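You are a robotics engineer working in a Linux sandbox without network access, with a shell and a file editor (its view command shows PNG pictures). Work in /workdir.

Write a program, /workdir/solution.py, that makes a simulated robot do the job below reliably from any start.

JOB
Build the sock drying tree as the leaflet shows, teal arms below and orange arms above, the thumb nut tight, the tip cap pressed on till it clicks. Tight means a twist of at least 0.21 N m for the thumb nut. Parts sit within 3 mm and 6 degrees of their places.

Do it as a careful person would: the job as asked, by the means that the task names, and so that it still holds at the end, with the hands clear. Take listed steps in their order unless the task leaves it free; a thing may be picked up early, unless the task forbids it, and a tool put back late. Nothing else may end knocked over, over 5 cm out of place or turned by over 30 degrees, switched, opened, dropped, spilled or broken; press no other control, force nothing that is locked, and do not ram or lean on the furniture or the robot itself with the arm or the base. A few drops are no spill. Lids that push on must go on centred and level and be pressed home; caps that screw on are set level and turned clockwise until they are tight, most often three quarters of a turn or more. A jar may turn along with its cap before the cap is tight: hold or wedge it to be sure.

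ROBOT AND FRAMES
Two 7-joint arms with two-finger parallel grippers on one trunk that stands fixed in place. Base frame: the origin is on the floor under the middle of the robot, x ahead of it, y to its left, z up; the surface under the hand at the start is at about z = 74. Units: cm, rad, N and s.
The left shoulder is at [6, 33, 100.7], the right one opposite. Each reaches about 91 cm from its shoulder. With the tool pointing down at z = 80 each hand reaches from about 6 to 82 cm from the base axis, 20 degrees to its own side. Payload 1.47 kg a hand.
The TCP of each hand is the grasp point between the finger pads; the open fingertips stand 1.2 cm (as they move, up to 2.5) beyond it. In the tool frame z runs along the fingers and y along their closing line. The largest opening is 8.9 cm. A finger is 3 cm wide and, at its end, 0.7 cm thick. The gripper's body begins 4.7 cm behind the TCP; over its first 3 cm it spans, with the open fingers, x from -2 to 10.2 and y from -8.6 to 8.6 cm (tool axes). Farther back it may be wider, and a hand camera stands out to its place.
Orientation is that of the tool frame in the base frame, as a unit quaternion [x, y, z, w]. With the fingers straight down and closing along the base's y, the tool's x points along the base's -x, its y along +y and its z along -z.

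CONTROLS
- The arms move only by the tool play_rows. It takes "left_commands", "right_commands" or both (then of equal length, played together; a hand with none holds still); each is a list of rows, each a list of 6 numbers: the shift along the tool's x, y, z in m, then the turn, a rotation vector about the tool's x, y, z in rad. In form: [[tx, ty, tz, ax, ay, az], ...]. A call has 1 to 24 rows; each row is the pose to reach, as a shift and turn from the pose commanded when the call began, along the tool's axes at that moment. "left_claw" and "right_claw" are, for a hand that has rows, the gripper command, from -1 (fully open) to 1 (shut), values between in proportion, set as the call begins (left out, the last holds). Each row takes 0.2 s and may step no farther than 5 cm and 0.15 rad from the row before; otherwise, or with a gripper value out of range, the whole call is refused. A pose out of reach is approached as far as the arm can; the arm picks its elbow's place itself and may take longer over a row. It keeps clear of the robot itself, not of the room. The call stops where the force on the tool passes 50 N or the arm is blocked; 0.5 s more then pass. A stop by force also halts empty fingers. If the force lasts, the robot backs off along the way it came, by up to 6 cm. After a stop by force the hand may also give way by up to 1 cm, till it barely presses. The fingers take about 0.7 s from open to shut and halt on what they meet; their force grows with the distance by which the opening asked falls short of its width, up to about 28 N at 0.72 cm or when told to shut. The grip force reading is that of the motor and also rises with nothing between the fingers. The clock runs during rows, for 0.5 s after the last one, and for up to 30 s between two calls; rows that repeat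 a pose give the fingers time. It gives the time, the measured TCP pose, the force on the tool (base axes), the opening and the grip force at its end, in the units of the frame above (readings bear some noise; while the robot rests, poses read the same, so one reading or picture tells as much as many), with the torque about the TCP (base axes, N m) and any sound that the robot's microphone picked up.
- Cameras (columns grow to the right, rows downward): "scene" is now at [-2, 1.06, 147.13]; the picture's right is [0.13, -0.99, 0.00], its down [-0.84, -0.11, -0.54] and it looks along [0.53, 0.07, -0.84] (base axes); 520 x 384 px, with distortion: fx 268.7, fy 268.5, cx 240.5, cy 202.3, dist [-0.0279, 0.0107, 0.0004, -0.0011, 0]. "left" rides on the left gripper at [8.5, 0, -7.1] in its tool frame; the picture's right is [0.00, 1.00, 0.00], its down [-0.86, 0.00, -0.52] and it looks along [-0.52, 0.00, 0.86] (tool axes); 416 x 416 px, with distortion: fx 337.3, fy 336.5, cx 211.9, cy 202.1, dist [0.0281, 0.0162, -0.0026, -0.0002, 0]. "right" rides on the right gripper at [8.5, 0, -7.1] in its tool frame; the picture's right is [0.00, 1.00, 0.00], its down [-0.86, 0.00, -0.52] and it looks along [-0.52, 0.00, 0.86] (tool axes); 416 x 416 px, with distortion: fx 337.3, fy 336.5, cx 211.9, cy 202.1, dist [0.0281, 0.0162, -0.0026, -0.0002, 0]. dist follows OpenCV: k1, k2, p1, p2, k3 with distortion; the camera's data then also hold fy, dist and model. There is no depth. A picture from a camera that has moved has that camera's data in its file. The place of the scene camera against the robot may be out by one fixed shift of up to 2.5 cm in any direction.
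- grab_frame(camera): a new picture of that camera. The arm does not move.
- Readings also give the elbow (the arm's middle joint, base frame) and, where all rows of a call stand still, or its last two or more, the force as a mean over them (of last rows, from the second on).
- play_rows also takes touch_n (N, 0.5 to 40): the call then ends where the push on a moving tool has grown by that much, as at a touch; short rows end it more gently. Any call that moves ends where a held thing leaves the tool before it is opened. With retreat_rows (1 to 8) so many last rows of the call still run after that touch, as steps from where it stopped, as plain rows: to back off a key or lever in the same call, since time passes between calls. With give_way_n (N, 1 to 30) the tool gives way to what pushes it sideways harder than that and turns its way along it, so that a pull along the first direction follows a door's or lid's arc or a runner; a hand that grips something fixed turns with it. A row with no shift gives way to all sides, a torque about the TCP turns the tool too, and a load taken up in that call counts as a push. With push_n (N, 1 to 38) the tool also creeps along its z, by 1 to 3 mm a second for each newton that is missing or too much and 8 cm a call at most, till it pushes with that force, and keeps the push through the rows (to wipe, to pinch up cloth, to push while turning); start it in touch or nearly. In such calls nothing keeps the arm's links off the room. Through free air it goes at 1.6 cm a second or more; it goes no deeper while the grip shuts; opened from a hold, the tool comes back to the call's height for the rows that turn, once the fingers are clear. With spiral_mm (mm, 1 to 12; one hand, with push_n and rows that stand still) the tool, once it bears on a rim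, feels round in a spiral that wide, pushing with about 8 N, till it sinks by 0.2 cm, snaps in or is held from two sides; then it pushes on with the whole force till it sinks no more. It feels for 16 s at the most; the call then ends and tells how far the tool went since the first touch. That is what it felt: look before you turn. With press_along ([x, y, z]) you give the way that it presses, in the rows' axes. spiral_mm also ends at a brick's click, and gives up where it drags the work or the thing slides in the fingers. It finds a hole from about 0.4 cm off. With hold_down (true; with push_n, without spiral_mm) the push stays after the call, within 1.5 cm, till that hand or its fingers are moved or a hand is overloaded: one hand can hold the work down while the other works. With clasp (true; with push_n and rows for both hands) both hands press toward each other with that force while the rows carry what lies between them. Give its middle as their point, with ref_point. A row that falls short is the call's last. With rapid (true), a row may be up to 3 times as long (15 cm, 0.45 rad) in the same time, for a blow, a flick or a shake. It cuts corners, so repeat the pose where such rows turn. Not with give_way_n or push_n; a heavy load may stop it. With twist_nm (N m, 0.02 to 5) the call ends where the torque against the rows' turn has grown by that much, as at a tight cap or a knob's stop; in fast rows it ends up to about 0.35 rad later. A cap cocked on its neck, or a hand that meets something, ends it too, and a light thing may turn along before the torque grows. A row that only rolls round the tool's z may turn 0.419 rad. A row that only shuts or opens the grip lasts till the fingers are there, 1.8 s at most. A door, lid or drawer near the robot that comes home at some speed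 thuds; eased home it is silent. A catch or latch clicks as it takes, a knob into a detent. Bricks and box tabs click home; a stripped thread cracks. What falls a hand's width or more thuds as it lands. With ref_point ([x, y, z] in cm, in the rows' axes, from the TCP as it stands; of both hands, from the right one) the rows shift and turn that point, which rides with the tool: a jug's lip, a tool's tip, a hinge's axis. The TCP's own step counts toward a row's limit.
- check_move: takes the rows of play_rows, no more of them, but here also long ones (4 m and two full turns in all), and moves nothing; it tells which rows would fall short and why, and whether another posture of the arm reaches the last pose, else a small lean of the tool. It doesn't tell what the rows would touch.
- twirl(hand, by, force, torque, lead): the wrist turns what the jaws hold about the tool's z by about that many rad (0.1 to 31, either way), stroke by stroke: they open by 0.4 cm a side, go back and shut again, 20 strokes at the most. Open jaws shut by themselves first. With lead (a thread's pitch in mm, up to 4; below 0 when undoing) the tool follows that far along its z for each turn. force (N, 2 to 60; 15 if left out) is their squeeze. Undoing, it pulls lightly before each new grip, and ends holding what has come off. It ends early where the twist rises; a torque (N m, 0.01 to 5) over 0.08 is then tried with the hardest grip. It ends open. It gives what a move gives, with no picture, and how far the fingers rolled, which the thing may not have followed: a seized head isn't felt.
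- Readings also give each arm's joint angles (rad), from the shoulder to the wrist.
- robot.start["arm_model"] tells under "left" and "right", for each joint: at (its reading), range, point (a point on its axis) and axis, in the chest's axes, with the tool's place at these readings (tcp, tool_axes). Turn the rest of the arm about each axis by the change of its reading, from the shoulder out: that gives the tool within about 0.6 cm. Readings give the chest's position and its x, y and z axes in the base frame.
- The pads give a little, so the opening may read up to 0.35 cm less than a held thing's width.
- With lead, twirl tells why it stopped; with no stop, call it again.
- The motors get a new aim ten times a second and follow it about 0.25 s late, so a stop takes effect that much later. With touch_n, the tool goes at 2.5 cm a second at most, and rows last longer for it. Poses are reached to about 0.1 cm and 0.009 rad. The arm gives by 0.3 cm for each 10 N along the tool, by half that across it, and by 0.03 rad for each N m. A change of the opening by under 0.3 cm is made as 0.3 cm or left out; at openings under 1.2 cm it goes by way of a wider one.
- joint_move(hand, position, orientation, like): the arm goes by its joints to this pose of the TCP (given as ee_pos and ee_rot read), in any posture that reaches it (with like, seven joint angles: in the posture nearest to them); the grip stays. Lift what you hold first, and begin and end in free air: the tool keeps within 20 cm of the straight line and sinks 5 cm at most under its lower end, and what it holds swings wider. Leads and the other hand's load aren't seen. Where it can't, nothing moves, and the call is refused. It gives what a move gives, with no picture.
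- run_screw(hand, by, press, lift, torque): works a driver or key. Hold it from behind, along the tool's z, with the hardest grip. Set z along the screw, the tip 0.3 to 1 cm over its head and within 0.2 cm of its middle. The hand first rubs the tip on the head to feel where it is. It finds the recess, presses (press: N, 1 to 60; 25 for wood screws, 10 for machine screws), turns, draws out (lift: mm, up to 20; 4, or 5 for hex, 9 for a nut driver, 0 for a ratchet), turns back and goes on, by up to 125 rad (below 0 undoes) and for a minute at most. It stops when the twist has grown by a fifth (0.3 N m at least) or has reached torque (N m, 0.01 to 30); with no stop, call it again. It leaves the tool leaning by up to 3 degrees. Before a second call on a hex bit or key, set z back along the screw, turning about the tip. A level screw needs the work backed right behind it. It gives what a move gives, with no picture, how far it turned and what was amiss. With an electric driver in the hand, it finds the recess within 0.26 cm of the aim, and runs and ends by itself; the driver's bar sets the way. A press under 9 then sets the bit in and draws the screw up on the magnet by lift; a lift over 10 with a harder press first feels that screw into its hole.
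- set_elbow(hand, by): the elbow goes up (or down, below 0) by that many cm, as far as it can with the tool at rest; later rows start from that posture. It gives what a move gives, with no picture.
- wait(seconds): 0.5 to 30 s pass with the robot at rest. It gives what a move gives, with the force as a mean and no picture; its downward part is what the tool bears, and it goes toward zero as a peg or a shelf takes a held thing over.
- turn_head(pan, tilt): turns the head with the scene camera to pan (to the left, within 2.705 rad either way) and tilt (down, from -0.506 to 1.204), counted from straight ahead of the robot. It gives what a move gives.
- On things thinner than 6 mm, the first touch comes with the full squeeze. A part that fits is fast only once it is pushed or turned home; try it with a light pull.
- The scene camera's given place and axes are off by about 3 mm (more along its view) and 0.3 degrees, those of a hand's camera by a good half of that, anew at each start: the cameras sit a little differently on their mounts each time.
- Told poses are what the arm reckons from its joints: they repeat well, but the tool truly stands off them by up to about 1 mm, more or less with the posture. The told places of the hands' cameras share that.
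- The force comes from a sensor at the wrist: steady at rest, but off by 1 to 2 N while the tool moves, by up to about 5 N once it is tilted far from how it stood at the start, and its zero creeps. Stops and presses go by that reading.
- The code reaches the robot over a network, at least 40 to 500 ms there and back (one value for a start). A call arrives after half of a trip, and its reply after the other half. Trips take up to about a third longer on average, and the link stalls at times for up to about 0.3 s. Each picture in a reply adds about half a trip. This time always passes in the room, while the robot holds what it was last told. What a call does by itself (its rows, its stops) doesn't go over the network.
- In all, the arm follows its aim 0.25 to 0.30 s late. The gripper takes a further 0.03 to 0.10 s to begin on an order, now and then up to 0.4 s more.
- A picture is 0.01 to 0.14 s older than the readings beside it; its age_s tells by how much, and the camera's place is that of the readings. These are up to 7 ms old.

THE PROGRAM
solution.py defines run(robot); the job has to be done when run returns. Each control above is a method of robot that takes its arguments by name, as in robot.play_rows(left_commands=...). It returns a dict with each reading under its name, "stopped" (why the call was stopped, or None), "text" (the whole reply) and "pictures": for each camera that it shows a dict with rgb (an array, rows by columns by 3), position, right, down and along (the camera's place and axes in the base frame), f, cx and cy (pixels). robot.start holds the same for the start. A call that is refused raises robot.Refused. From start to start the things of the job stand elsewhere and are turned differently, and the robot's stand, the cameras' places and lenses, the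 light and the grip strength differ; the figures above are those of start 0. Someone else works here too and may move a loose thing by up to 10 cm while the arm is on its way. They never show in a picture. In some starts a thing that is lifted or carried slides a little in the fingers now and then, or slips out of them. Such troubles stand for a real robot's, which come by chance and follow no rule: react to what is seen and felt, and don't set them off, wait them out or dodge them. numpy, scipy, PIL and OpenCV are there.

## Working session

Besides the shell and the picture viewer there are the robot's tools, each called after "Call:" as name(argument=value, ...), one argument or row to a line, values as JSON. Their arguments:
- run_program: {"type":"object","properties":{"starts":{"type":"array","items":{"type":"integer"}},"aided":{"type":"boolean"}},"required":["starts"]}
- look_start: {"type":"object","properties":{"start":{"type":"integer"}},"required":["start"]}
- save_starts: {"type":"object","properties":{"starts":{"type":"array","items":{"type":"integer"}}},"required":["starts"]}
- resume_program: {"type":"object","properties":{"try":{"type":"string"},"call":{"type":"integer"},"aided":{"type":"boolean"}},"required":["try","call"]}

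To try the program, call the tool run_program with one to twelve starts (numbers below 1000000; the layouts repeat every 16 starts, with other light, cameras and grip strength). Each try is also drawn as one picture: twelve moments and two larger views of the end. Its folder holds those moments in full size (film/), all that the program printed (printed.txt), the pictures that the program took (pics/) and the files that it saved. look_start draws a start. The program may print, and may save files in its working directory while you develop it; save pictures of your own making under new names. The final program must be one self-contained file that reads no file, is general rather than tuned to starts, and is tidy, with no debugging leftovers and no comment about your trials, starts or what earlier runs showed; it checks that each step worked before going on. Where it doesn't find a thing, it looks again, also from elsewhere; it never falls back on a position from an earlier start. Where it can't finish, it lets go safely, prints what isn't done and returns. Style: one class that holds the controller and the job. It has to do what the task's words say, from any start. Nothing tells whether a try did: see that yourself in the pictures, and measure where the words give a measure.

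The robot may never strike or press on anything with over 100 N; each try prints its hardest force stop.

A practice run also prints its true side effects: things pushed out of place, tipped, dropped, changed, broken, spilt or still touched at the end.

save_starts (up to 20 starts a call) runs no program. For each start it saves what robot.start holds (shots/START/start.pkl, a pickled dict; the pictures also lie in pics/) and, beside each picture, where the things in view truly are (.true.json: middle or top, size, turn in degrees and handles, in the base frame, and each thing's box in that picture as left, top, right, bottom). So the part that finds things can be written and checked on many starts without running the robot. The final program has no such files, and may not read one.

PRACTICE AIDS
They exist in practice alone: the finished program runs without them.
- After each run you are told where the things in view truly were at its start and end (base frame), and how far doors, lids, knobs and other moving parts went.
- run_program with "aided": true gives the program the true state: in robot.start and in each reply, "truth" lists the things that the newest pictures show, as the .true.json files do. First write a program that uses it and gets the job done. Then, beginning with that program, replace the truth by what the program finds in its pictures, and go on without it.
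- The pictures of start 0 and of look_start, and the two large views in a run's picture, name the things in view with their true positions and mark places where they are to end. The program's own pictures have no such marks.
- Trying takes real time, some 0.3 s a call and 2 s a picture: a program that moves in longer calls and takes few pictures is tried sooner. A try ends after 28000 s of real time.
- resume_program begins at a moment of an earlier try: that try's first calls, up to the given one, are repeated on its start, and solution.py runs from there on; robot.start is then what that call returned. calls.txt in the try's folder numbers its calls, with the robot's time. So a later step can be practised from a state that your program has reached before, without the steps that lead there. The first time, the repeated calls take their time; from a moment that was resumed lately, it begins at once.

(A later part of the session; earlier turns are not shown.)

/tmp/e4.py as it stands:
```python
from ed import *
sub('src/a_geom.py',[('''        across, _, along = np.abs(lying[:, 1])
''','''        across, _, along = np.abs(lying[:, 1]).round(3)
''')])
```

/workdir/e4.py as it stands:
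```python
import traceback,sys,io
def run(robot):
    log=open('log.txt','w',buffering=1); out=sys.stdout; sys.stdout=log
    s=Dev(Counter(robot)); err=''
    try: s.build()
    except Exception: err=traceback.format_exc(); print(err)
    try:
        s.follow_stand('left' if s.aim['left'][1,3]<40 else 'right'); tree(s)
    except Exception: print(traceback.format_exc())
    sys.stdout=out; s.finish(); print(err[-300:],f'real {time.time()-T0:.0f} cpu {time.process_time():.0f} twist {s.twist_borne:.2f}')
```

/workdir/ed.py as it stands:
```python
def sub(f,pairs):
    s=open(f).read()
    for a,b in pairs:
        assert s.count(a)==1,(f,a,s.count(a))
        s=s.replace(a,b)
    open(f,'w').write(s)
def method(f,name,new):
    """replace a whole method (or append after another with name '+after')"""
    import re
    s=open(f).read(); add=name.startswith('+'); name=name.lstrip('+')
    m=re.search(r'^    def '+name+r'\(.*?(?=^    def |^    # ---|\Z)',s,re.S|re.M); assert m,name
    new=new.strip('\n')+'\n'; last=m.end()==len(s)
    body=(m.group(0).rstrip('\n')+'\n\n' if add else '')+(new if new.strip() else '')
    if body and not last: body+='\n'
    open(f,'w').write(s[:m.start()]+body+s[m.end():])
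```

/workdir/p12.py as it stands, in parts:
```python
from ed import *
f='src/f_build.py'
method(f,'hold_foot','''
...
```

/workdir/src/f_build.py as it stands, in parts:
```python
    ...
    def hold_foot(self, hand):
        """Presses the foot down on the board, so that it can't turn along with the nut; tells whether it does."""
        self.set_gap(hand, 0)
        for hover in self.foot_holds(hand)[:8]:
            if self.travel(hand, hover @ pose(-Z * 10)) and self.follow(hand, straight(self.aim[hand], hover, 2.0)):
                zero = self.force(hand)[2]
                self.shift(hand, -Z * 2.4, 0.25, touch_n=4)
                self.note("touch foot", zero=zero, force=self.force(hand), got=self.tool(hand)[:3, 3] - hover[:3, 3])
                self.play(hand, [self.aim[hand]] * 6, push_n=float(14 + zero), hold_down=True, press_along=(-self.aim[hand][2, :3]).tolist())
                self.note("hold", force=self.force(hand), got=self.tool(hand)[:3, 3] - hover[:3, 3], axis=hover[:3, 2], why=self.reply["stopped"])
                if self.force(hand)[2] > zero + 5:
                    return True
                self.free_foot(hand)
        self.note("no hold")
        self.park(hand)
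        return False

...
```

Call:
run_program(
  starts=[216],
  aided=true,
)

```text
start 216: the program ran to its end; ended at 268 s after 139 calls; force stops 0; side effects: none; picture: runs/057_start216/film.png
truly, at the start (base frame, cm): long spacer middle [56.0, 19.1, 77.7], turned 140.0 degrees; teal hub middle [49.3, 36.7, 76.0], turned -90.0 degrees; teal clip arm middle [55.8, 30.2, 75.7], turned -102.0 degrees; teal clip arm middle [31.8, 28.3, 77.5], turned 90.0 degrees; teal clip arm middle [37.5, 47.1, 74.5], turned -169.0 degrees; teal clip arm middle [53.6, 45.0, 75.7], turned -162.0 degrees; lock disc middle [49.3, 27.7, 76.3], turned -90.0 degrees; short spacer middle [57.1, -6.4, 75.4], turned 97.0 degrees; orange hub middle [56.2, -33.4, 75.5], turned 119.0 degrees; orange clip arm middle [27.1, -21.4, 77.5], turned 89.0 degrees; orange clip arm middle [31.8, -20.3, 77.5], turned -90.0 degrees; orange clip arm middle [38.7, -33.3, 76.9], turned 157.0 degrees; orange clip arm middle [35.2, -21.8, 77.5], turned 77.0 degrees; lock disc middle [49.3, -21.3, 76.3], turned -90.0 degrees; thumb nut middle [30.3, 18.6, 75.9], turned -17.0 degrees; yellow tip cap middle [24.2, -11.8, 76.2], turned -123.0 degrees
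truly, at the end (base frame, cm): long spacer middle [56.0, 19.1, 77.7], turned 140.0 degrees; teal hub middle [49.3, 36.7, 76.0], turned -90.0 degrees; teal clip arm middle [55.8, 30.2, 75.7], turned -102.0 degrees; teal clip arm middle [31.8, 28.3, 77.5], turned 90.0 degrees; teal clip arm middle [37.5, 47.1, 74.5], turned -169.0 degrees; teal clip arm middle [53.6, 45.0, 75.7], turned -162.0 degrees; lock disc middle [49.3, 27.7, 76.3], turned -90.0 degrees; short spacer middle [57.1, -6.4, 75.4], turned 97.0 degrees; orange hub middle [56.2, -33.4, 75.5], turned 119.0 degrees; orange clip arm middle [27.1, -21.4, 77.5], turned 89.0 degrees; orange clip arm middle [31.8, -20.3, 77.5], turned -90.0 degrees; orange clip arm middle [38.8, -33.3, 76.9], turned 157.0 degrees; orange clip arm middle [35.3, -21.8, 77.5], turned 77.0 degrees; lock disc middle [49.3, -21.3, 76.3], turned -90.0 degrees; thumb nut middle [30.3, 18.6, 75.9], turned -17.0 degrees; yellow tip cap middle [24.2, -11.8, 76.2], turned -123.0 degrees
 145/52 touch foot zero=0.50 force=[0.3 -0.5 0.5] got=[0.01 -0.03 -1.75]
 150/52 hold force=[-4.4 -3.7 14.8] got=[0.01 -0.03 -1.76] axis=[-0.18 0.68 -0.71] why=None
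free False
[-4.2 -3.2 14.1] [43.18 -1.56 79.28] None
[-4.3 -3.9 15. ] [43.18 -1.56 79.28] None
[-4.2 -3.7 14.7] [43.18 -1.55 79.28]
 171/52 leave force=[-4.1 -3.5 14.4] got=[0.01 0.01 0]
   PLAY failed right 98 short [43.16 -1.54 81.11] gap 0.0
 173/52 lifted force=[0.3 -0.2 -0.2] at=[43.16 -1.54 81.11]
[ 40.09 -41.97 111.99]
 188/53 stand match=0.88 count=708 shift=[0.28 0.08 -0.02]
moved [0.28 0.08 0.  ]
 212/59 touch foot zero=0.60 force=[1.9 0.5 0.8] got=[-0.05 -0.02 -1.7]
 217/59 hold force=[-2.9 4.4 15.3] got=[-0.06 -0.01 -1.71] axis=[-0.5 -0.5 -0.71] why=None
free False
[-3.2  4.5 15.7] [45.33  5.75 79.33] None
[-3.   4.5 15.5] [45.34  5.75 79.33] None
[-2.8  4.2 15.1] [45.34  5.74 79.33]
 244/59 leave force=[-2.7 4.1 15] got=[0.01 -0.01 0]
   PLAY failed left 127 short [45.36  5.72 81.2 ] gap 0.0
 246/59 lifted force=[1.7 0.5 0.7] at=[45.36 5.72 81.2]
[ 40.12  42.11 111.84]
 258/59 stand match=0.82 count=700 shift=[-0.21 -0.12 -0.02]
moved [ 0.07 -0.05  0.  ]
Not done: long spacer, teal hub, teal arm, teal arm, teal arm, teal arm, lock disc, short spacer, orange hub, orange arm, orange arm, orange arm, orange arm, lock disc, thumb nut, tip cap, tightening the thumb nut
```

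```bash
cd /workdir && python3 - <<'E'
from ed import *
sub('src/f_build.py',[('float(14 + zero)','float(11 + zero)')])
E
python3 mk.py e4.py
```

```text
(no output)
```

Call:
run_program(
  starts=[138,158,216,140,125,146,148,151],
)

```text
start 138: the program ran to its end; ended at 1713 s after 860 calls; force stops 0; side effects: none; picture: runs/058_start138/film.png
truly, at the start (base frame, cm): long spacer middle [55.4, 20.9, 77.7], turned 79.0 degrees; teal hub middle [38.8, 41.3, 76.0], turned 80.0 degrees; teal clip arm middle [27.3, 28.3, 77.5], turned 90.0 degrees; teal clip arm middle [31.8, 28.3, 77.5], turned 90.0 degrees; teal clip arm middle [52.2, 39.3, 76.9], turned 99.0 degrees; teal clip arm middle [40.8, 28.3, 77.5], turned 90.0 degrees; lock disc middle [49.3, 27.7, 76.3], turned -90.0 degrees; short spacer middle [57.0, -2.0, 75.4], turned 88.0 degrees; orange hub middle [45.0, -37.5, 75.6], turned 171.0 degrees; orange clip arm middle [36.5, -19.8, 77.5], turned -96.0 degrees; orange clip arm middle [56.5, -28.8, 75.7], turned -106.0 degrees; orange clip arm middle [36.0, -35.3, 76.8], turned -130.0 degrees; orange clip arm middle [27.3, -21.2, 77.5], turned 93.0 degrees; lock disc middle [49.3, -21.3, 76.3], turned -90.0 degrees; thumb nut middle [23.0, 0.0, 75.4], turned 146.0 degrees; yellow tip cap middle [28.4, 10.5, 76.2], turned -122.0 degrees
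truly, at the end (base frame, cm): long spacer middle [39.9, 3.3, 81.9], turned 176.0 degrees; teal hub middle [39.9, 3.3, 86.5], turned 91.0 degrees; teal clip arm middle [31.8, 3.3, 86.5], turned -180.0 degrees; teal clip arm middle [39.8, 11.4, 86.5], turned 91.0 degrees; teal clip arm middle [40.0, -4.7, 86.4], turned -89.0 degrees; teal clip arm middle [48.0, 3.4, 86.4], turned 0.0 degrees; lock disc middle [40.0, 3.4, 96.6], turned 172.0 degrees; short spacer middle [40.0, 3.3, 91.3], turned -74.0 degrees; orange hub middle [39.9, 3.3, 94.6], turned 0.0 degrees; orange clip arm middle [44.6, 8.0, 94.5], turned 45.0 degrees; orange clip arm middle [35.4, -1.4, 94.5], turned -134.0 degrees; orange clip arm middle [44.5, -1.3, 94.5], turned -45.0 degrees; orange clip arm middle [35.3, 8.1, 94.5], turned 134.0 degrees; lock disc middle [40.0, 3.4, 88.5], turned 76.0 degrees; thumb nut middle [39.9, 3.4, 97.6], turned -166.0 degrees; yellow tip cap middle [39.9, 3.4, 99.7], turned -91.0 degrees
The tree is built.
 real 2775 cpu 377 twist 0.27

start 158: the program ran to its end; ended at 1916 s after 901 calls; force stops 0; side effects: none; picture: runs/058_start158/film.png
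truly, at the start (base frame, cm): long spacer middle [60.7, 11.2, 77.7], turned 154.0 degrees; teal hub middle [46.8, 49.3, 75.5], turned 173.0 degrees; teal clip arm middle [32.3, 33.3, 77.5], turned 90.0 degrees; teal clip arm middle [36.8, 33.3, 77.5], turned 90.0 degrees; teal clip arm middle [44.4, 37.1, 77.3], turned 133.0 degrees; teal clip arm middle [59.6, 49.7, 75.7], turned 97.0 degrees; lock disc middle [54.3, 32.7, 76.3], turned -90.0 degrees; short spacer middle [61.2, 3.5, 76.5], turned -137.0 degrees; orange hub middle [58.3, -30.1, 76.0], turned 70.0 degrees; orange clip arm middle [46.2, -31.6, 75.7], turned -13.0 degrees; orange clip arm middle [36.8, -15.3, 77.5], turned -90.0 degrees; orange clip arm middle [61.9, -13.5, 75.7], turned -94.0 degrees; orange clip arm middle [45.1, -16.6, 77.5], turned 80.0 degrees; lock disc middle [54.3, -16.3, 76.3], turned -90.0 degrees; thumb nut middle [35.6, 22.7, 75.9], turned 8.0 degrees; yellow tip cap middle [39.0, -3.5, 76.2], turned 37.0 degrees
truly, at the end (base frame, cm): long spacer middle [44.7, 8.5, 81.9], turned -82.0 degrees; teal hub middle [44.7, 8.5, 86.5], turned -180.0 degrees; teal clip arm middle [44.7, 16.6, 86.4], turned 90.0 degrees; teal clip arm middle [52.8, 8.5, 86.4], turned 0.0 degrees; teal clip arm middle [44.7, 0.4, 86.4], turned -90.0 degrees; teal clip arm middle [36.7, 8.5, 86.4], turned 180.0 degrees; lock disc middle [44.7, 8.5, 88.5], turned 17.0 degrees; short spacer middle [44.7, 8.5, 91.3], turned -179.0 degrees; orange hub middle [44.7, 8.5, 94.6], turned -89.0 degrees; orange clip arm middle [40.0, 13.1, 94.5], turned 135.0 degrees; orange clip arm middle [40.2, 3.8, 94.5], turned -134.0 degrees; orange clip arm middle [49.3, 13.3, 94.5], turned 46.0 degrees;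 orange clip arm middle [49.5, 4.0, 94.5], turned -44.0 degrees; lock disc middle [44.8, 8.5, 96.6], turned -113.0 degrees; thumb nut middle [44.7, 8.5, 97.6], turned -91.0 degrees; yellow tip cap middle [44.7, 8.5, 99.7], turned 103.0 degrees
   slow travel True 12 [ 40. -42. 112.]
The tree is built.
 real 3038 cpu 260 twist 0.29

start 216: the program ran to its end; ended at 1943 s after 908 calls; force stops 0; side effects: none; picture: runs/058_start216/film.png
truly, at the start (base frame, cm): long spacer middle [56.0, 19.1, 77.7], turned 140.0 degrees; teal hub middle [49.3, 36.7, 76.0], turned -90.0 degrees; teal clip arm middle [55.8, 30.2, 75.7], turned -102.0 degrees; teal clip arm middle [31.8, 28.3, 77.5], turned 90.0 degrees; teal clip arm middle [37.5, 47.1, 74.5], turned -169.0 degrees; teal clip arm middle [53.6, 45.0, 75.7], turned -162.0 degrees; lock disc middle [49.3, 27.7, 76.3], turned -90.0 degrees; short spacer middle [57.1, -6.4, 75.4], turned 97.0 degrees; orange hub middle [56.2, -33.4, 75.5], turned 119.0 degrees; orange clip arm middle [27.1, -21.4, 77.5], turned 89.0 degrees; orange clip arm middle [31.8, -20.3, 77.5], turned -90.0 degrees; orange clip arm middle [38.7, -33.3, 76.9], turned 157.0 degrees; orange clip arm middle [35.2, -21.8, 77.5], turned 77.0 degrees; lock disc middle [49.3, -21.3, 76.3], turned -90.0 degrees; thumb nut middle [30.3, 18.6, 75.9], turned -17.0 degrees; yellow tip cap middle [24.2, -11.8, 76.2], turned -123.0 degrees
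truly, at the end (base frame, cm): long spacer middle [39.9, 3.3, 81.9], turned -123.0 degrees; teal hub middle [39.8, 3.2, 86.5], turned 0.0 degrees; teal clip arm middle [39.9, -4.8, 86.4], turned -90.0 degrees; teal clip arm middle [31.8, 3.1, 86.4], turned -179.0 degrees; teal clip arm middle [47.9, 3.2, 86.4], turned -1.0 degrees; teal clip arm middle [39.8, 11.3, 86.4], turned 90.0 degrees; lock disc middle [39.9, 3.2, 96.6], turned 171.0 degrees; short spacer middle [39.8, 3.2, 91.3], turned 11.0 degrees; orange hub middle [39.8, 3.2, 94.6], turned -180.0 degrees; orange clip arm middle [44.4, 7.9, 94.5], turned 45.0 degrees; orange clip arm middle [35.2, -1.4, 94.5], turned -135.0 degrees; orange clip arm middle [35.3, 7.9, 94.5], turned 133.0 degrees; orange clip arm middle [44.4, -1.5, 94.5], turned -45.0 degrees; lock disc middle [39.8, 3.2, 88.5], turned 75.0 degrees; thumb nut middle [39.8, 3.2, 97.6], turned 136.0 degrees; yellow tip cap middle [39.8, 3.2, 99.7], turned -108.0 degrees
The tree is built.
 real 3263 cpu 289 twist 0.26

start 140: the program ran to its end; ended at 1877 s after 859 calls; force stops 0; side effects: none; picture: runs/058_start140/film.png
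truly, at the start (base frame, cm): long spacer middle [60.7, 22.3, 77.7], turned -52.0 degrees; teal hub middle [60.6, 47.3, 75.5], turned 26.0 degrees; teal clip arm middle [31.3, 38.3, 77.5], turned -87.0 degrees; teal clip arm middle [36.8, 33.3, 77.5], turned 90.0 degrees; teal clip arm middle [41.3, 33.3, 77.5], turned 90.0 degrees; teal clip arm middle [46.0, 43.3, 76.9], turned -164.0 degrees; lock disc middle [54.3, 32.7, 76.3], turned -90.0 degrees; short spacer middle [57.5, -5.9, 77.7], turned 103.0 degrees; orange hub middle [44.9, -28.2, 76.0], turned -130.0 degrees; orange clip arm middle [36.6, -28.4, 76.9], turned 107.0 degrees; orange clip arm middle [31.7, -22.7, 77.3], turned -91.0 degrees; orange clip arm middle [48.0, -18.4, 75.7], turned -90.0 degrees; orange clip arm middle [61.9, -25.6, 75.7], turned -41.0 degrees; lock disc middle [54.3, -16.3, 76.3], turned -90.0 degrees; thumb nut middle [47.5, -7.0, 75.9], turned -60.0 degrees; yellow tip cap middle [39.6, -5.3, 76.2], turned 161.0 degrees
truly, at the end (base frame, cm): long spacer middle [45.0, 8.1, 81.9], turned 46.0 degrees; teal hub middle [44.9, 8.1, 86.5], turned -1.0 degrees; teal clip arm middle [36.9, 8.3, 86.4], turned 179.0 degrees; teal clip arm middle [45.0, 16.2, 86.4], turned 89.0 degrees; teal clip arm middle [53.0, 8.0, 86.5], turned -1.0 degrees; teal clip arm middle [44.7, 0.0, 86.4], turned -91.0 degrees; lock disc middle [44.9, 8.0, 96.6], turned -89.0 degrees; short spacer middle [45.0, 8.1, 91.3], turned -113.0 degrees; orange hub middle [44.9, 8.1, 94.6], turned 0.0 degrees; orange clip arm middle [40.3, 3.5, 94.5], turned -135.0 degrees; orange clip arm middle [49.6, 12.7, 94.5], turned 45.0 degrees; orange clip arm middle [40.3, 12.7, 94.5], turned 135.0 degrees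; orange clip arm middle [49.6, 3.4, 94.5], turned -45.0 degrees; lock disc middle [44.9, 8.1, 88.5], turned -16.0 degrees; thumb nut middle [44.9, 8.1, 97.6], turned 126.0 degrees; yellow tip cap middle [44.9, 8.1, 99.7], turned -138.0 degrees
   slow travel False 33 [ 40. -42. 112.]
   slow travel False 30 [ 37. -49. 112.]
 2810/375 unstick hand=right joints=[1.27 -0.46 -0.77 1.78 -0.32 1.7 -1.89] at=[43.29 -25.69 115.52]
The tree is built.
 real 2815 cpu 376 twist 0.26

start 125: the program ran to its end; ended at 2060 s after 1012 calls; force stops 0; side effects: none; picture: runs/058_start125/film.png
truly, at the start (base frame, cm): long spacer middle [57.6, 4.6, 75.4], turned 91.0 degrees; teal hub middle [51.2, 33.1, 75.7], turned 129.0 degrees; teal clip arm middle [27.3, 18.3, 77.5], turned 90.0 degrees; teal clip arm middle [31.8, 18.3, 77.5], turned 90.0 degrees; teal clip arm middle [38.0, 27.9, 77.3], turned 89.0 degrees; teal clip arm middle [40.8, 18.3, 77.5], turned 90.0 degrees; lock disc middle [49.3, 17.7, 76.3], turned -90.0 degrees; short spacer middle [57.8, -4.0, 75.4], turned -94.0 degrees; orange hub middle [56.8, -42.3, 75.4], turned 100.0 degrees; orange clip arm middle [45.4, -48.7, 75.7], turned -133.0 degrees; orange clip arm middle [27.0, -30.3, 77.5], turned -67.0 degrees; orange clip arm middle [31.5, -38.2, 76.9], turned -176.0 degrees; orange clip arm middle [40.3, -35.1, 77.5], turned 102.0 degrees; lock disc middle [49.3, -31.3, 76.3], turned -90.0 degrees; thumb nut middle [39.6, -19.2, 75.9], turned 65.0 degrees; yellow tip cap middle [44.7, -22.6, 76.2], turned -178.0 degrees
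truly, at the end (base frame, cm): long spacer middle [39.8, -6.8, 81.9], turned -100.0 degrees; teal hub middle [39.8, -6.9, 86.5], turned -178.0 degrees; teal clip arm middle [31.7, -6.9, 86.4], turned 179.0 degrees; teal clip arm middle [47.8, -6.8, 86.4], turned 1.0 degrees; teal clip arm middle [39.9, -14.9, 86.4], turned -89.0 degrees; teal clip arm middle [39.7, 1.2, 86.4], turned 90.0 degrees; lock disc middle [39.8, -6.9, 88.5], turned 15.0 degrees; short spacer middle [39.7, -6.9, 91.3], turned 134.0 degrees; orange hub middle [39.8, -6.9, 94.6], turned 179.0 degrees; orange clip arm middle [44.2, -2.1, 94.5], turned 49.0 degrees; orange clip arm middle [44.3, -11.6, 94.5], turned -46.0 degrees; orange clip arm middle [35.2, -2.3, 94.5], turned 135.0 degrees; orange clip arm middle [35.0, -11.5, 94.5], turned -136.0 degrees; lock disc middle [39.7, -6.9, 96.6], turned -56.0 degrees; thumb nut middle [39.8, -6.9, 97.6], turned 115.0 degrees; yellow tip cap middle [39.8, -6.9, 99.7], turned -166.0 degrees
The tree is built.
 real 3058 cpu 361 twist 0.27

start 146: the program ran to its end; ended at 1864 s after 825 calls; force stops 0; side effects: none; picture: runs/058_start146/film.png
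truly, at the start (base frame, cm): long spacer middle [56.6, 21.6, 78.9], turned 131.0 degrees; teal hub middle [55.2, 46.3, 76.0], turned 123.0 degrees; teal clip arm middle [37.3, 33.3, 77.5], turned 90.0 degrees; teal clip arm middle [41.8, 33.3, 77.5], turned 90.0 degrees; teal clip arm middle [46.3, 33.3, 77.5], turned 90.0 degrees; teal clip arm middle [42.5, 45.6, 76.9], turned -139.0 degrees; lock disc middle [59.3, 32.7, 76.3], turned -90.0 degrees; short spacer middle [60.7, -4.8, 77.7], turned -117.0 degrees; orange hub middle [51.3, -27.2, 76.0], turned 87.0 degrees; orange clip arm middle [37.3, -15.4, 77.5], turned -90.0 degrees; orange clip arm middle [49.3, -14.1, 77.4], turned -94.0 degrees; orange clip arm middle [61.5, -34.1, 75.7], turned -6.0 degrees; orange clip arm middle [35.2, -24.3, 76.8], turned 161.0 degrees; lock disc middle [59.3, -16.3, 76.3], turned -90.0 degrees; thumb nut middle [37.9, 4.8, 75.9], turned -145.0 degrees; yellow tip cap middle [48.6, -6.7, 76.2], turned -168.0 degrees
truly, at the end (base frame, cm): long spacer middle [49.9, 8.3, 81.9], turned -101.0 degrees; teal hub middle [50.0, 8.3, 86.5], turned -180.0 degrees; teal clip arm middle [50.0, 0.2, 86.4], turned -89.0 degrees; teal clip arm middle [49.9, 16.4, 86.4], turned 91.0 degrees; teal clip arm middle [58.0, 8.4, 86.4], turned 0.0 degrees; teal clip arm middle [41.9, 8.2, 86.4], turned -180.0 degrees; lock disc middle [49.8, 8.2, 88.5], turned 13.0 degrees; short spacer middle [49.9, 8.3, 91.3], turned 29.0 degrees; orange hub middle [49.9, 8.3, 94.6], turned -90.0 degrees; orange clip arm middle [45.3, 3.7, 94.5], turned -135.0 degrees; orange clip arm middle [54.6, 3.7, 94.5], turned -44.0 degrees; orange clip arm middle [45.3, 13.0, 94.5], turned 135.0 degrees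; orange clip arm middle [54.6, 12.9, 94.5], turned 45.0 degrees; lock disc middle [50.0, 8.3, 96.6], turned -26.0 degrees; thumb nut middle [49.9, 8.3, 97.6], turned 176.0 degrees; yellow tip cap middle [49.9, 8.3, 99.7], turned 125.0 degrees
   slow travel True 9 [ 40. -42. 112.]
The tree is built.
 real 3353 cpu 198 twist 0.27

start 148: the program ran to its end; ended at 1510 s after 746 calls; force stops 0; side effects: none; picture: runs/058_start148/film.png
truly, at the start (base frame, cm): long spacer middle [66.2, -7.1, 77.7], turned -31.0 degrees; teal hub middle [47.1, 37.5, 75.9], turned -82.0 degrees; teal clip arm middle [37.3, 23.3, 77.5], turned 90.0 degrees; teal clip arm middle [41.8, 23.3, 77.5], turned 90.0 degrees; teal clip arm middle [46.3, 23.3, 77.5], turned 90.0 degrees; teal clip arm middle [50.8, 23.3, 77.5], turned 90.0 degrees; lock disc middle [59.3, 22.7, 76.3], turned -90.0 degrees; short spacer middle [66.9, 0.4, 76.5], turned -127.0 degrees; orange hub middle [55.8, -36.2, 76.0], turned -149.0 degrees; orange clip arm middle [37.3, -25.3, 77.5], turned -90.0 degrees; orange clip arm middle [41.8, -25.3, 77.5], turned -90.0 degrees; orange clip arm middle [46.3, -25.3, 77.5], turned -90.0 degrees; orange clip arm middle [50.8, -25.3, 77.5], turned -90.0 degrees; lock disc middle [59.3, -26.3, 76.3], turned -90.0 degrees; thumb nut middle [35.2, -3.5, 75.9], turned -6.0 degrees; yellow tip cap middle [35.0, 5.0, 76.2], turned 171.0 degrees
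truly, at the end (base frame, cm): long spacer middle [49.9, -1.8, 81.9], turned 102.0 degrees; teal hub middle [49.9, -1.8, 86.5], turned -1.0 degrees; teal clip arm middle [41.9, -1.7, 86.4], turned 179.0 degrees; teal clip arm middle [50.0, 6.2, 86.4], turned 89.0 degrees; teal clip arm middle [49.9, -9.9, 86.4], turned -91.0 degrees; teal clip arm middle [58.0, -1.9, 86.4], turned -1.0 degrees; lock disc middle [50.0, -1.9, 88.5], turned 0.0 degrees; short spacer middle [49.9, -1.8, 91.3], turned 89.0 degrees; orange hub middle [49.9, -1.9, 94.6], turned 0.0 degrees; orange clip arm middle [45.3, 2.8, 94.5], turned 135.0 degrees; orange clip arm middle [54.6, -6.6, 94.5], turned -45.0 degrees; orange clip arm middle [45.3, -6.6, 94.5], turned -135.0 degrees; orange clip arm middle [54.6, 2.7, 94.5], turned 45.0 degrees; lock disc middle [49.9, -2.0, 96.6], turned -40.0 degrees; thumb nut middle [49.9, -1.9, 97.6], turned 71.0 degrees; yellow tip cap middle [49.9, -1.9, 99.7], turned -114.0 degrees
The tree is built.
 real 2473 cpu 171 twist 0.26

start 151: the program ran to its end; ended at 1949 s after 939 calls; force stops 0; side effects: none; picture: runs/058_start151/film.png
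truly, at the start (base frame, cm): long spacer middle [60.6, 29.0, 77.7], turned -81.0 degrees; teal hub middle [50.5, 49.5, 75.5], turned 93.0 degrees; teal clip arm middle [62.1, 44.0, 75.1], turned 48.0 degrees; teal clip arm middle [36.8, 33.3, 77.5], turned 90.0 degrees; teal clip arm middle [41.3, 33.3, 77.5], turned 90.0 degrees; teal clip arm middle [45.8, 33.3, 77.5], turned 90.0 degrees; lock disc middle [54.3, 32.7, 76.3], turned -90.0 degrees; short spacer middle [58.2, 5.3, 77.7], turned -159.0 degrees; orange hub middle [61.1, -32.6, 74.8], turned -77.0 degrees; orange clip arm middle [36.7, -17.3, 77.5], turned 70.0 degrees; orange clip arm middle [44.4, -28.8, 76.9], turned 74.0 degrees; orange clip arm middle [60.9, -13.5, 75.7], turned -101.0 degrees; orange clip arm middle [57.4, -25.9, 76.9], turned 180.0 degrees; lock disc middle [54.3, -16.3, 76.3], turned -90.0 degrees; thumb nut middle [28.0, 34.0, 75.5], turned 132.0 degrees; yellow tip cap middle [30.3, 8.9, 76.2], turned -51.0 degrees
truly, at the end (base frame, cm): long spacer middle [45.0, 8.2, 81.9], turned 18.0 degrees; teal hub middle [44.9, 8.2, 86.5], turned -180.0 degrees; teal clip arm middle [36.9, 8.3, 86.4], turned 179.0 degrees; teal clip arm middle [44.9, 0.1, 86.5], turned -90.0 degrees; teal clip arm middle [45.0, 16.2, 86.4], turned 89.0 degrees; lock disc middle [44.9, 8.1, 96.6], turned -98.0 degrees; short spacer middle [45.0, 8.2, 91.3], turned 166.0 degrees; orange hub middle [44.9, 8.2, 94.6], turned 89.0 degrees; orange clip arm middle [49.4, 12.9, 94.5], turned 47.0 degrees; orange clip arm middle [40.2, 12.8, 94.5], turned 136.0 degrees; orange clip arm middle [40.3, 3.5, 94.5], turned -134.0 degrees; orange clip arm middle [49.5, 3.5, 94.5], turned -45.0 degrees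; lock disc middle [44.9, 8.2, 88.5], turned -76.0 degrees; thumb nut middle [44.9, 8.2, 97.6], turned -18.0 degrees; yellow tip cap middle [44.9, 8.2, 99.7], turned -20.0 degrees
   slow travel False 32 [ 40. -42. 112.]
   slow travel False 30 [ 37. -49. 112.]
 2829/342 unstick hand=right joints=[1.15 -0.22 -0.46 1.54 -0.1 1.79 -1.08] at=[38.55 -11.53 120.79]
   slow travel True 6 [ 40. -42. 112.]
The tree is built.
 real 2843 cpu 348 twist 0.31
```

```bash
cd /workdir; for s in 158 125 140 138; do echo "=== $s"; grep "barred\|dropped\|LEAN" runs/058_start$s/log.txt | cut -c1-150; awk '/^== 14/{f=1} f' runs/058_start$s/log.txt | grep -v " arm match\|lifted\|PLAY failed.*short\|DRIFT\|^   [a-z]* [a-z]* *[a-z]* \[\| grip \|out of reach\|confirm" | sed 's/^ [0-9]*\/[0-9]* //; s/match=[0-9.]* count=[0-9]* //; s/why=None//; s/force=/F/g' | cut -c1-110 | tr '\n' '|' | cut -c1-5200; echo; done
```

```text
=== 158
 816/117 dropped name=teal arm at=[46.54 33.03 111.45]
 1727/185 dropped name=orange arm at=[39.83 -26.31 101.26]
== 14 t=1478.8 calls=705|pick name=thumb nut hand=left at=[35.55 22.75 75.94] grasp=[-0.17 -0.17 2.2] tilt=15 cost=2.28|stand shift=[-0.17 0.07 0.02]|touch caught=1.60 depth=2.75 first=0.73|spiral got=[0.09 -0.1 -2.69] why=ft hand): it sank and bears again, or is held from two sides; the comm|sink got=[0.09 -0.1 -2.69] F[0.4 -0.8 -0.1]|touch foot zero=-0.20 F[0.7 0 0] got=[-0.02 0.04 -2.39]|hold F[-3.7 -5.5 14.5] got=[0.01 0.01 -4.01] axis=[-0.64 0.64 -0.42] |stroke left=0.70 twist=0.06 F[-0.6 -1.8 2.6] |stroke left=0.60 twist=0.07 F[5.1 -2.8 -0.1] |stroke left=0.49 twist=0.06 F[2.3 -3 -0.2] |stroke left=0.39 twist=0.05 F[4.4 -1.3 0.6] |stroke left=0.29 twist=0.03 F[1.9 -3.2 1.9] |stroke left=0.18 twist=0.01 F[0.5 -1.1 -0.3] |stroke left=0.08 twist=0.02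 F[1.4 -0.6 -0.2] |stroke left=0.01 twist=0.00 F[1.8 -0.8 0.3] why=ft hand): the torque grew by the amount asked; the commanded p|leave F[-0.3 -0.8 10.5] got=[0.03 0.21 -0.02]|stand shift=[0.08 0.1 0.06]|== 15 t=1659.7 calls=784|stand shift=[0 0.03 0.07]|foot turned=0.60 heading=-0.00 sides=[-0.02 -0.02 0.06 0.06 0.13 0.21 0.22 0.12]|sides errors=[-0.02 -0.02 0.06 0.06 0.07 0.16 0.17 0.06]|stand shift=[-0.01 0.08 0.07]|foot turned=-0.44 heading=-0.00 sides=[-0.07 -0.08 -0 -0 0.09 0.16 0.09 0.06]|sides errors=[-0.07 -0.08 -0 -0 0.03 0.1 0.04 0]|touch foot zero=0.10 F[0.3 -0.1 0.7] got=[-0.01 -0.01 -2.04]|hold F[-2.7 -3.6 10.5] got=[0 -0.01 -2.05] axis=[-0.58 0.58 -0.57] |turned F[1.4 -0.6 -0.3] why=ft hand): the torque grew by the amount asked; the commanded pose is n|twists twists=[0 0.23 0.25 0.29] zero=0.03 F[1.1 -1.1 -0.4]|leave F[-2.2 -3.2 10.1] got=[0.03 0.04 0]|stand shift=[0.02 0.01 0.07]|foot turned=0.14 heading=-0.00 sides=[-0.05 -0.06 0.02 0.02 0.11 0.18 0.12 0.06]|pick name=tip cap hand=right at=[48.85 -24.61 76.19] grasp=[0 0 1.7] tilt=0 cost=2.19|stand shift=[0.06 -0.04 -0]|touch caught=1.20 depth=1.55 first=0.80|spiral got=[-0.15 -0.11 -1.64] why=ght hand): it sank and bears again, or is held from two sides; the com|sink got=[-0.14 -0.11 -1.64] F[-0.4 -0.8 0.7]|stand shift=[-0.02 0.01 -0.01]|== 16 t=1832.1 calls=868|stand shift=[0.04 0.02 0.02]|foot turned=0.15 heading=-0.00 sides=[-0.01 -0.02 0.03 0.03 0.13 0.15 0.09 0.13]|push F[-0.7 -0.8 11.7] at=[44.75 8.67 103.29] clicks=0|push F[-1 -1 18.9] at=[44.75 8.65 103.27] clicks=0|   heard: snap 884|push F[-2 -1.6 27.5] at=[44.72 8.58 103.14] clicks=1|stand shift=[-0.02 -0.05 -0]|follow match=0.84 step=[0.04 0.08 0.01 0 -0.02 -0.01]|

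=== 125
 847/177 dropped name=teal arm at=[47.29 -0.5 94.57]
== 14 t=1543.9 calls=747|pick name=thumb nut hand=right at=[48.17 -19.05 75.87] grasp=[-0.21 0.12 2.2] tilt=15 cost=2.63|stand shift=[-0.03 -0.01 -0]|touch caught=1.60 depth=2.75 first=1.66|sink got=[0.02 -0.05 -2.86] F[-0.9 -1.1 -0.6]|touch foot zero=0.60 F[0.1 -0.8 1.1] got=[-0.06 -0.06 -2.16]|hold F[-2.9 2.6 12] got=[-0.05 -0.06 -2.17] axis=[-0.58 -0.58 -0.57] |stroke left=0.70 twist=0.04 F[3.2 -1.7 -0.5] |stroke left=0.60 twist=0.03 F[3.5 -1.9 -0.4] |stroke left=0.49 twist=0.05 F[3.1 0.1 -0.5] |stroke left=0.39 twist=0.04 F[2.7 -2 -0.3] |stroke left=0.29 twist=0.03 F[1.7 -3.5 0.6] |stroke left=0.21 twist=0.03 F[2.4 -3.7 -0.2] |stroke left=0.11 twist=0.04 F[-0.2 -4.2 0.4] |stroke left=0.01 twist=-0.06 F[1 -0.3 -0.4] why=ght hand): the torque grew by the amount asked; the commanded |leave F[-0.9 0.7 12] got=[0.05 -0.13 -0.02]|stand shift=[0.05 -0.12 -0.03]|== 15 t=1706.9 calls=823|stand shift=[-0.04 0.04 0.04]|foot turned=-1.30 heading=-0.00 sides=[-0.19 -0.09 -0.17 -0.02 -0.49 -0.56 -0.53 -0.57]|sides errors=[-0.19 -0.09 -0.17 -0.02 -0.55 -0.61 -0.59 -0.63]|stand shift=[0.02 0.03 0.04]|foot turned=0.15 heading=-0.00 sides=[-0.17 -0.07 -0.15 0 -0.46 -0.53 -0.51 -0.12]|sides errors=[-0.17 -0.07 -0.15 0 -0.52 -0.58 -0.57 -0.18]|stand shift=[-0.07 -0.01 0.03]|foot turned=0.43 heading=-0.00 sides=[-0.12 0 -0.09 0.07 -0.41 -0.05 -0.47 -0.1]|sides errors=[-0.12 0 -0.09 0.07 -0.46 -0.11 -0.53 -0.16]|stand shift=[0.02 -0.01 0.03]|foot turned=2.24 heading=-0.00 sides=[0.19 0.32 0.25 0.33 0.1 0.42 0.03 0.35]|sides errors=[0.19 0.32 0.25 0.33 0.04 0.37 -0.03 0.3]|stand shift=[0.01 0.02 0.03]|foot turned=0.00 heading=-0.00 sides=[0.18 0.32 0.26 0.34 0.1 0.07 0.01 0.35]|sides errors=[0.18 0.32 0.26 0.34 0.05 0.01 -0.05 0.3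]|stand shift=[-0.02 -0.02 0.03]|foot turned=-0.08 heading=-0.00 sides=[0.17 0.3 0.24 0.09 0.09 0.05 0.01 0.33]|sides errors=[0.17 0.3 0.24 0.09 0.04 -0.01 -0.05 0.27]|stand shift=[0.01 0.02 0.03]|foot turned=-0.11 heading=-0.00 sides=[0.15 0.04 0.23 0.07 0.07 0.02 -0.02 0.29]|touch foot zero=0.10 F[0.5 -0.6 0.8] got=[-0.01 -0.05 -2.16]|hold F[-2.6 2.9 11.9] got=[-0.01 -0.04 -2.18] axis=[-0.58 -0.58 -0.57] |turned F[1.2 -1.3 0.1] why=ght hand): the torque grew by the amount asked; the commanded pose is |twists twists=[0 0.2 0.22 0.21 0.23 0.21 0.24 0.25 0.27] zero=0.02 F[1.9 -1 0.2]|leave F[-2.1 2 11.4] got=[0.04 -0.06 0]|stand shift=[0.01 -0.05 0.03]|foot turned=-0.27 heading=-0.00 sides=[0.1 0.01 0.2 0.03 0.01 -0.04 -0.09 0.21]|pick name=tip cap hand=left at=[36.27 19.32 76.29] grasp=[-0.16 0.16 2.03] tilt=15 cost=2.70|stand shift=[0.11 0.09 -0.01]|touch caught=1.20 depth=1.55 first=1.35|sink got=[0.15 -0.05 -1.59] F[1.2 -1.1 -0.5]|stand shift=[-0.03 0.02 -0.01]|== 16 t=2009.5 calls=984|stand shift=[-0.01 -0.02 0.01]|foot turned=-0.08 heading=-0.00 sides=[0.08 -0.01 0.21 0.03 -0.01 0.01 -0.1 0.21]|   heard: snap 998|push F[-1.7 1.8 11.5] at=[39.71 -6.82 103.12] clicks=1|stand shift=[0.01 0.03 -0.02]|follow match=0.82 step=[-0.01 0.02 -0.05 -0 -0 -0]|

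=== 140
== 14 t=1329.7 calls=629|pick name=thumb nut hand=right at=[32.98 -6.69 75.86] grasp=[0 0 2.07] tilt=0 cost=1.74|stand shift=[-0.01 -0.02 -0.01]|touch caught=1.60 depth=2.75 first=1.04|spiral got=[-0.07 0.01 -2.91] why=ght hand): it sank and bears again, or is held from two sides; the com|sink got=[-0.07 0.01 -2.91] F[0.7 1 -2]|touch foot zero=1.00 F[-1.3 0.4 1.6] got=[-0.1 0.12 -2.06]|hold F[-4.7 3.6 11.7] got=[-0.08 0.12 -2.07] axis=[-0.58 -0.58 -0.57] |stroke left=0.70 twist=0.03 F[0.8 0.4 1.2] |stroke left=0.60 twist=0.01 F[2.1 -0.5 1.3] |stroke left=0.50 twist=0.06 F[2.5 -1 1.2] |stroke left=0.40 twist=0.03 F[2.2 -0.1 3.4] |stroke left=0.29 twist=0.07 F[3.4 1.7 1.5] |stroke left=0.19 twist=0.07 F[2.5 -0.9 1.2] |stroke left=0.09 twist=0.07 F[2.9 2.4 1.3] |stroke left=0.02 twist=-0.11 F[0.6 1.3 1.6] why=ght hand): the torque grew by the amount asked; the commanded |leave F[-1.6 0.3 12.7] got=[0.1 -0.15 -0.03]|stand shift=[0.09 -0.09 -0.02]|== 15 t=1515.5 calls=710|stand shift=[0 0.01 0.04]|foot turned=-0.56 heading=-0.00 sides=[-0.07 -0.11 -0.1 -0.19 -0.27 -0.23 0.07 0.03]|sides errors=[-0.07 -0.11 -0.1 -0.19 -0.32 -0.29 0.01 -0.02]|stand shift=[-0.01 -0.02 0.05]|foot turned=-0.14 heading=-0.00 sides=[-0.09 -0.15 -0.13 -0.17 0.11 -0.25 0.03 0.06]|sides errors=[-0.09 -0.15 -0.13 -0.17 0.05 -0.31 -0.03 0.01]|stand shift=[0.01 0 0.05]|foot turned=-0.01 heading=-0.00 sides=[-0.1 -0.14 -0.14 -0.17 0.12 0.04 0.03 0.07]|sides errors=[-0.1 -0.14 -0.14 -0.17 0.07 -0.01 -0.03 0.01]|touch foot zero=2.50 F[0 -0.2 2.7] got=[0 0.03 -2.37]|hold F[0.2 -0.3 2.6] got=[0.05 0 -4.03] axis=[-0.64 0.64 -0.42] |leave F[0.2 -0.3 2.6] got=[0 0 0]|touch foot zero=2.40 F[0.1 -0.7 3.1] got=[0.05 0.06 -2.08]|hold F[-2.9 -3.6 12.6] got=[0.06 0.05 -2.09] axis=[-0.58 0.58 -0.57] |turned F[0.1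 0.8 1.4] why=ft hand): the torque grew by the amount asked; the commanded pose is n|twists twists=[0 0.19 0.21 0.26] zero=-0.04 F[-0.1 0.7 1.3]|leave F[-1.8 -3.6 14.2] got=[0.03 0.03 0]|stand shift=[0.02 0.03 0.05]|foot turned=-0.18 heading=-0.00 sides=[-0.13 -0.17 -0.16 -0.17 0.05 -0.02 -0.03 0.01]|pick name=tip cap hand=right at=[52.89 -26.86 76.22] grasp=[0 0 1.7] tilt=0 cost=1.68|stand shift=[-0 0 -0.02]|touch caught=1.20 depth=1.55 first=1.53|sink got=[-0.01 0.02 -1.41] F[0.1 1.6 1.6]|stand shift=[0.01 -0.01 0.01]|== 16 t=1737.2 calls=821|stand shift=[0.01 0.02 0.03]|foot turned=0.09 heading=-0.00 sides=[-0.12 -0.16 -0.14 -0.2 0.03 -0.01 -0.02 -0.03]|push F[-1.2 -1.4 12.4] at=[44.98 8.11 103.33] clicks=0|push F[-0.1 0 18.6] at=[44.95 8.07 103.31] clicks=0|   heard: snap 837|push F[-1.8 -1.7 28.3] at=[44.94 8.04 103.19] clicks=1|stand shift=[-0.01 -0.01 -0]|follow match=0.88 step=[0 0.04 0.01 -0 -0.01 -0]|

=== 138
 576/118 barred name=thumb nut hand=left axis=[0.39 0 -0.92]
 623/157 barred name=thumb nut hand=left axis=[0.39 0 -0.92]
== 14 t=1298.6 calls=649|follow ended left=18 joints=[-0.43 -0.5 0.41 2.05 0.33 1.6 -0.26] tight=False  at=[39.09 -24.89 111.04]|unsure name=thumb nut views=2 score=0.95|pick name=thumb nut hand=left at=[27.94 -11.9 75.87] grasp=[0 0 2.07] tilt=0 cost=3.21|stand shift=[0.04 -0.01 0.03]|touch caught=1.60 depth=2.75 first=0.92|spiral got=[-0.15 0.12 -2.86] why=ft hand): it sank and bears again, or is held from two sides; the comm|sink got=[-0.15 0.12 -2.86] F[1 -1.3 -1.3]|touch foot zero=0.70 F[-0.1 -0.4 1.3] got=[0.03 -0.04 -2.12]|hold F[-2.5 -2.8 10.1] got=[0.04 -0.04 -2.13] axis=[-0.58 0.58 -0.57] |stroke left=0.70 twist=0.03 F[-2.4 0.6 1.5] |stroke left=0.60 twist=0.00 F[1.3 1.1 0.9] |stroke left=0.49 twist=0.04 F[1.3 -0.1 4] |stroke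 left=0.39 twist=0.04 F[3.4 0.1 0.6] |stroke left=0.29 twist=0.04 F[3 1.9 3.5] |stroke left=0.19 twist=0.04 F[2.6 1.4 1.3] |stroke left=0.08 twist=0.05 F[2.7 1.9 1.1] |stroke left=0.01 twist=-0.08 F[1.3 0.5 1.2] why=ft hand): the torque grew by the amount asked; the commanded p|leave F[-0.9 -1.1 11.1] got=[0.11 0.08 -0.01]|stand shift=[0.08 0.07 0.03]|== 15 t=1484.9 calls=736|stand shift=[0.02 -0.02 0.05]|foot turned=0.31 heading=-0.00 sides=[0.15 0.2 0.03 0.14 -0.1 0.05 -0.09 -0.33]|sides errors=[0.15 0.2 0.03 0.14 -0.16 -0.01 -0.14 -0.38]|stand shift=[-0.02 0.02 0.05]|foot turned=0.05 heading=-0.00 sides=[0.15 0.21 0.04 0.14 -0.03 0.1 -0.02 0.11]|sides errors=[0.15 0.21 0.04 0.14 -0.09 0.04 -0.08 0.05]|stand shift=[-0 -0.02 0.06]|foot turned=-0.03 heading=-0.00 sides=[0.14 0.07 0.04 0.13 -0.06 0.09 -0.03 0.08]|sides errors=[0.14 0.07 0.04 0.13 -0.12 0.03 -0.09 0.02]|touch foot zero=0.80 F[-0.1 -0.2 1.3] got=[0.03 -0.01 -2.13]|hold F[-3 -4.3 10.9] got=[0.04 -0.02 -2.14] axis=[-0.58 0.58 -0.57] |turned F[0.5 -0.3 1.2] why=ft hand): the torque grew by the amount asked; the commanded pose is n|twists twists=[0 0.19 0.25 0.23 0.24 0.27] zero=0.01 F[1.5 -0.3 1]|leave F[-2.8 -3 12.1] got=[0.04 0.06 0]|stand shift=[0.04 0.04 0.06]|foot turned=0.04 heading=-0.00 sides=[0.16 0.09 0.03 0.11 -0.07 0.06 -0.07 0.05]|pick name=tip cap hand=right at=[35.98 28.2 76.24] grasp=[0 0 1.7] tilt=0 cost=3.01|stand shift=[-0.05 0.16 -0.01]|touch caught=1.20 depth=1.55 first=1.34|sink got=[0.03 0.05 -1.49] F[0.3 -0.3 1.7]|stand shift=[0 0.02 -0.01]|== 16 t=1665.3 calls=833|stand shift=[0.01 0 0.03]|foot turned=-0.01 heading=-0.00 sides=[0.15 0.15 0.03 0.11 -0.05 0.03 -0.05 0.08]|push F[0 -1.4 12.9] at=[40.04 3.53 103.23] clicks=0|   heard: snap 846|push F[-1.9 -2.4 20.3] at=[40.01 3.47 103.13]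 clicks=1|stand shift=[-0.01 -0.03 -0]|follow match=0.92 step=[0.04 0.03 -0.03 -0 -0.01 -0.01]|
```

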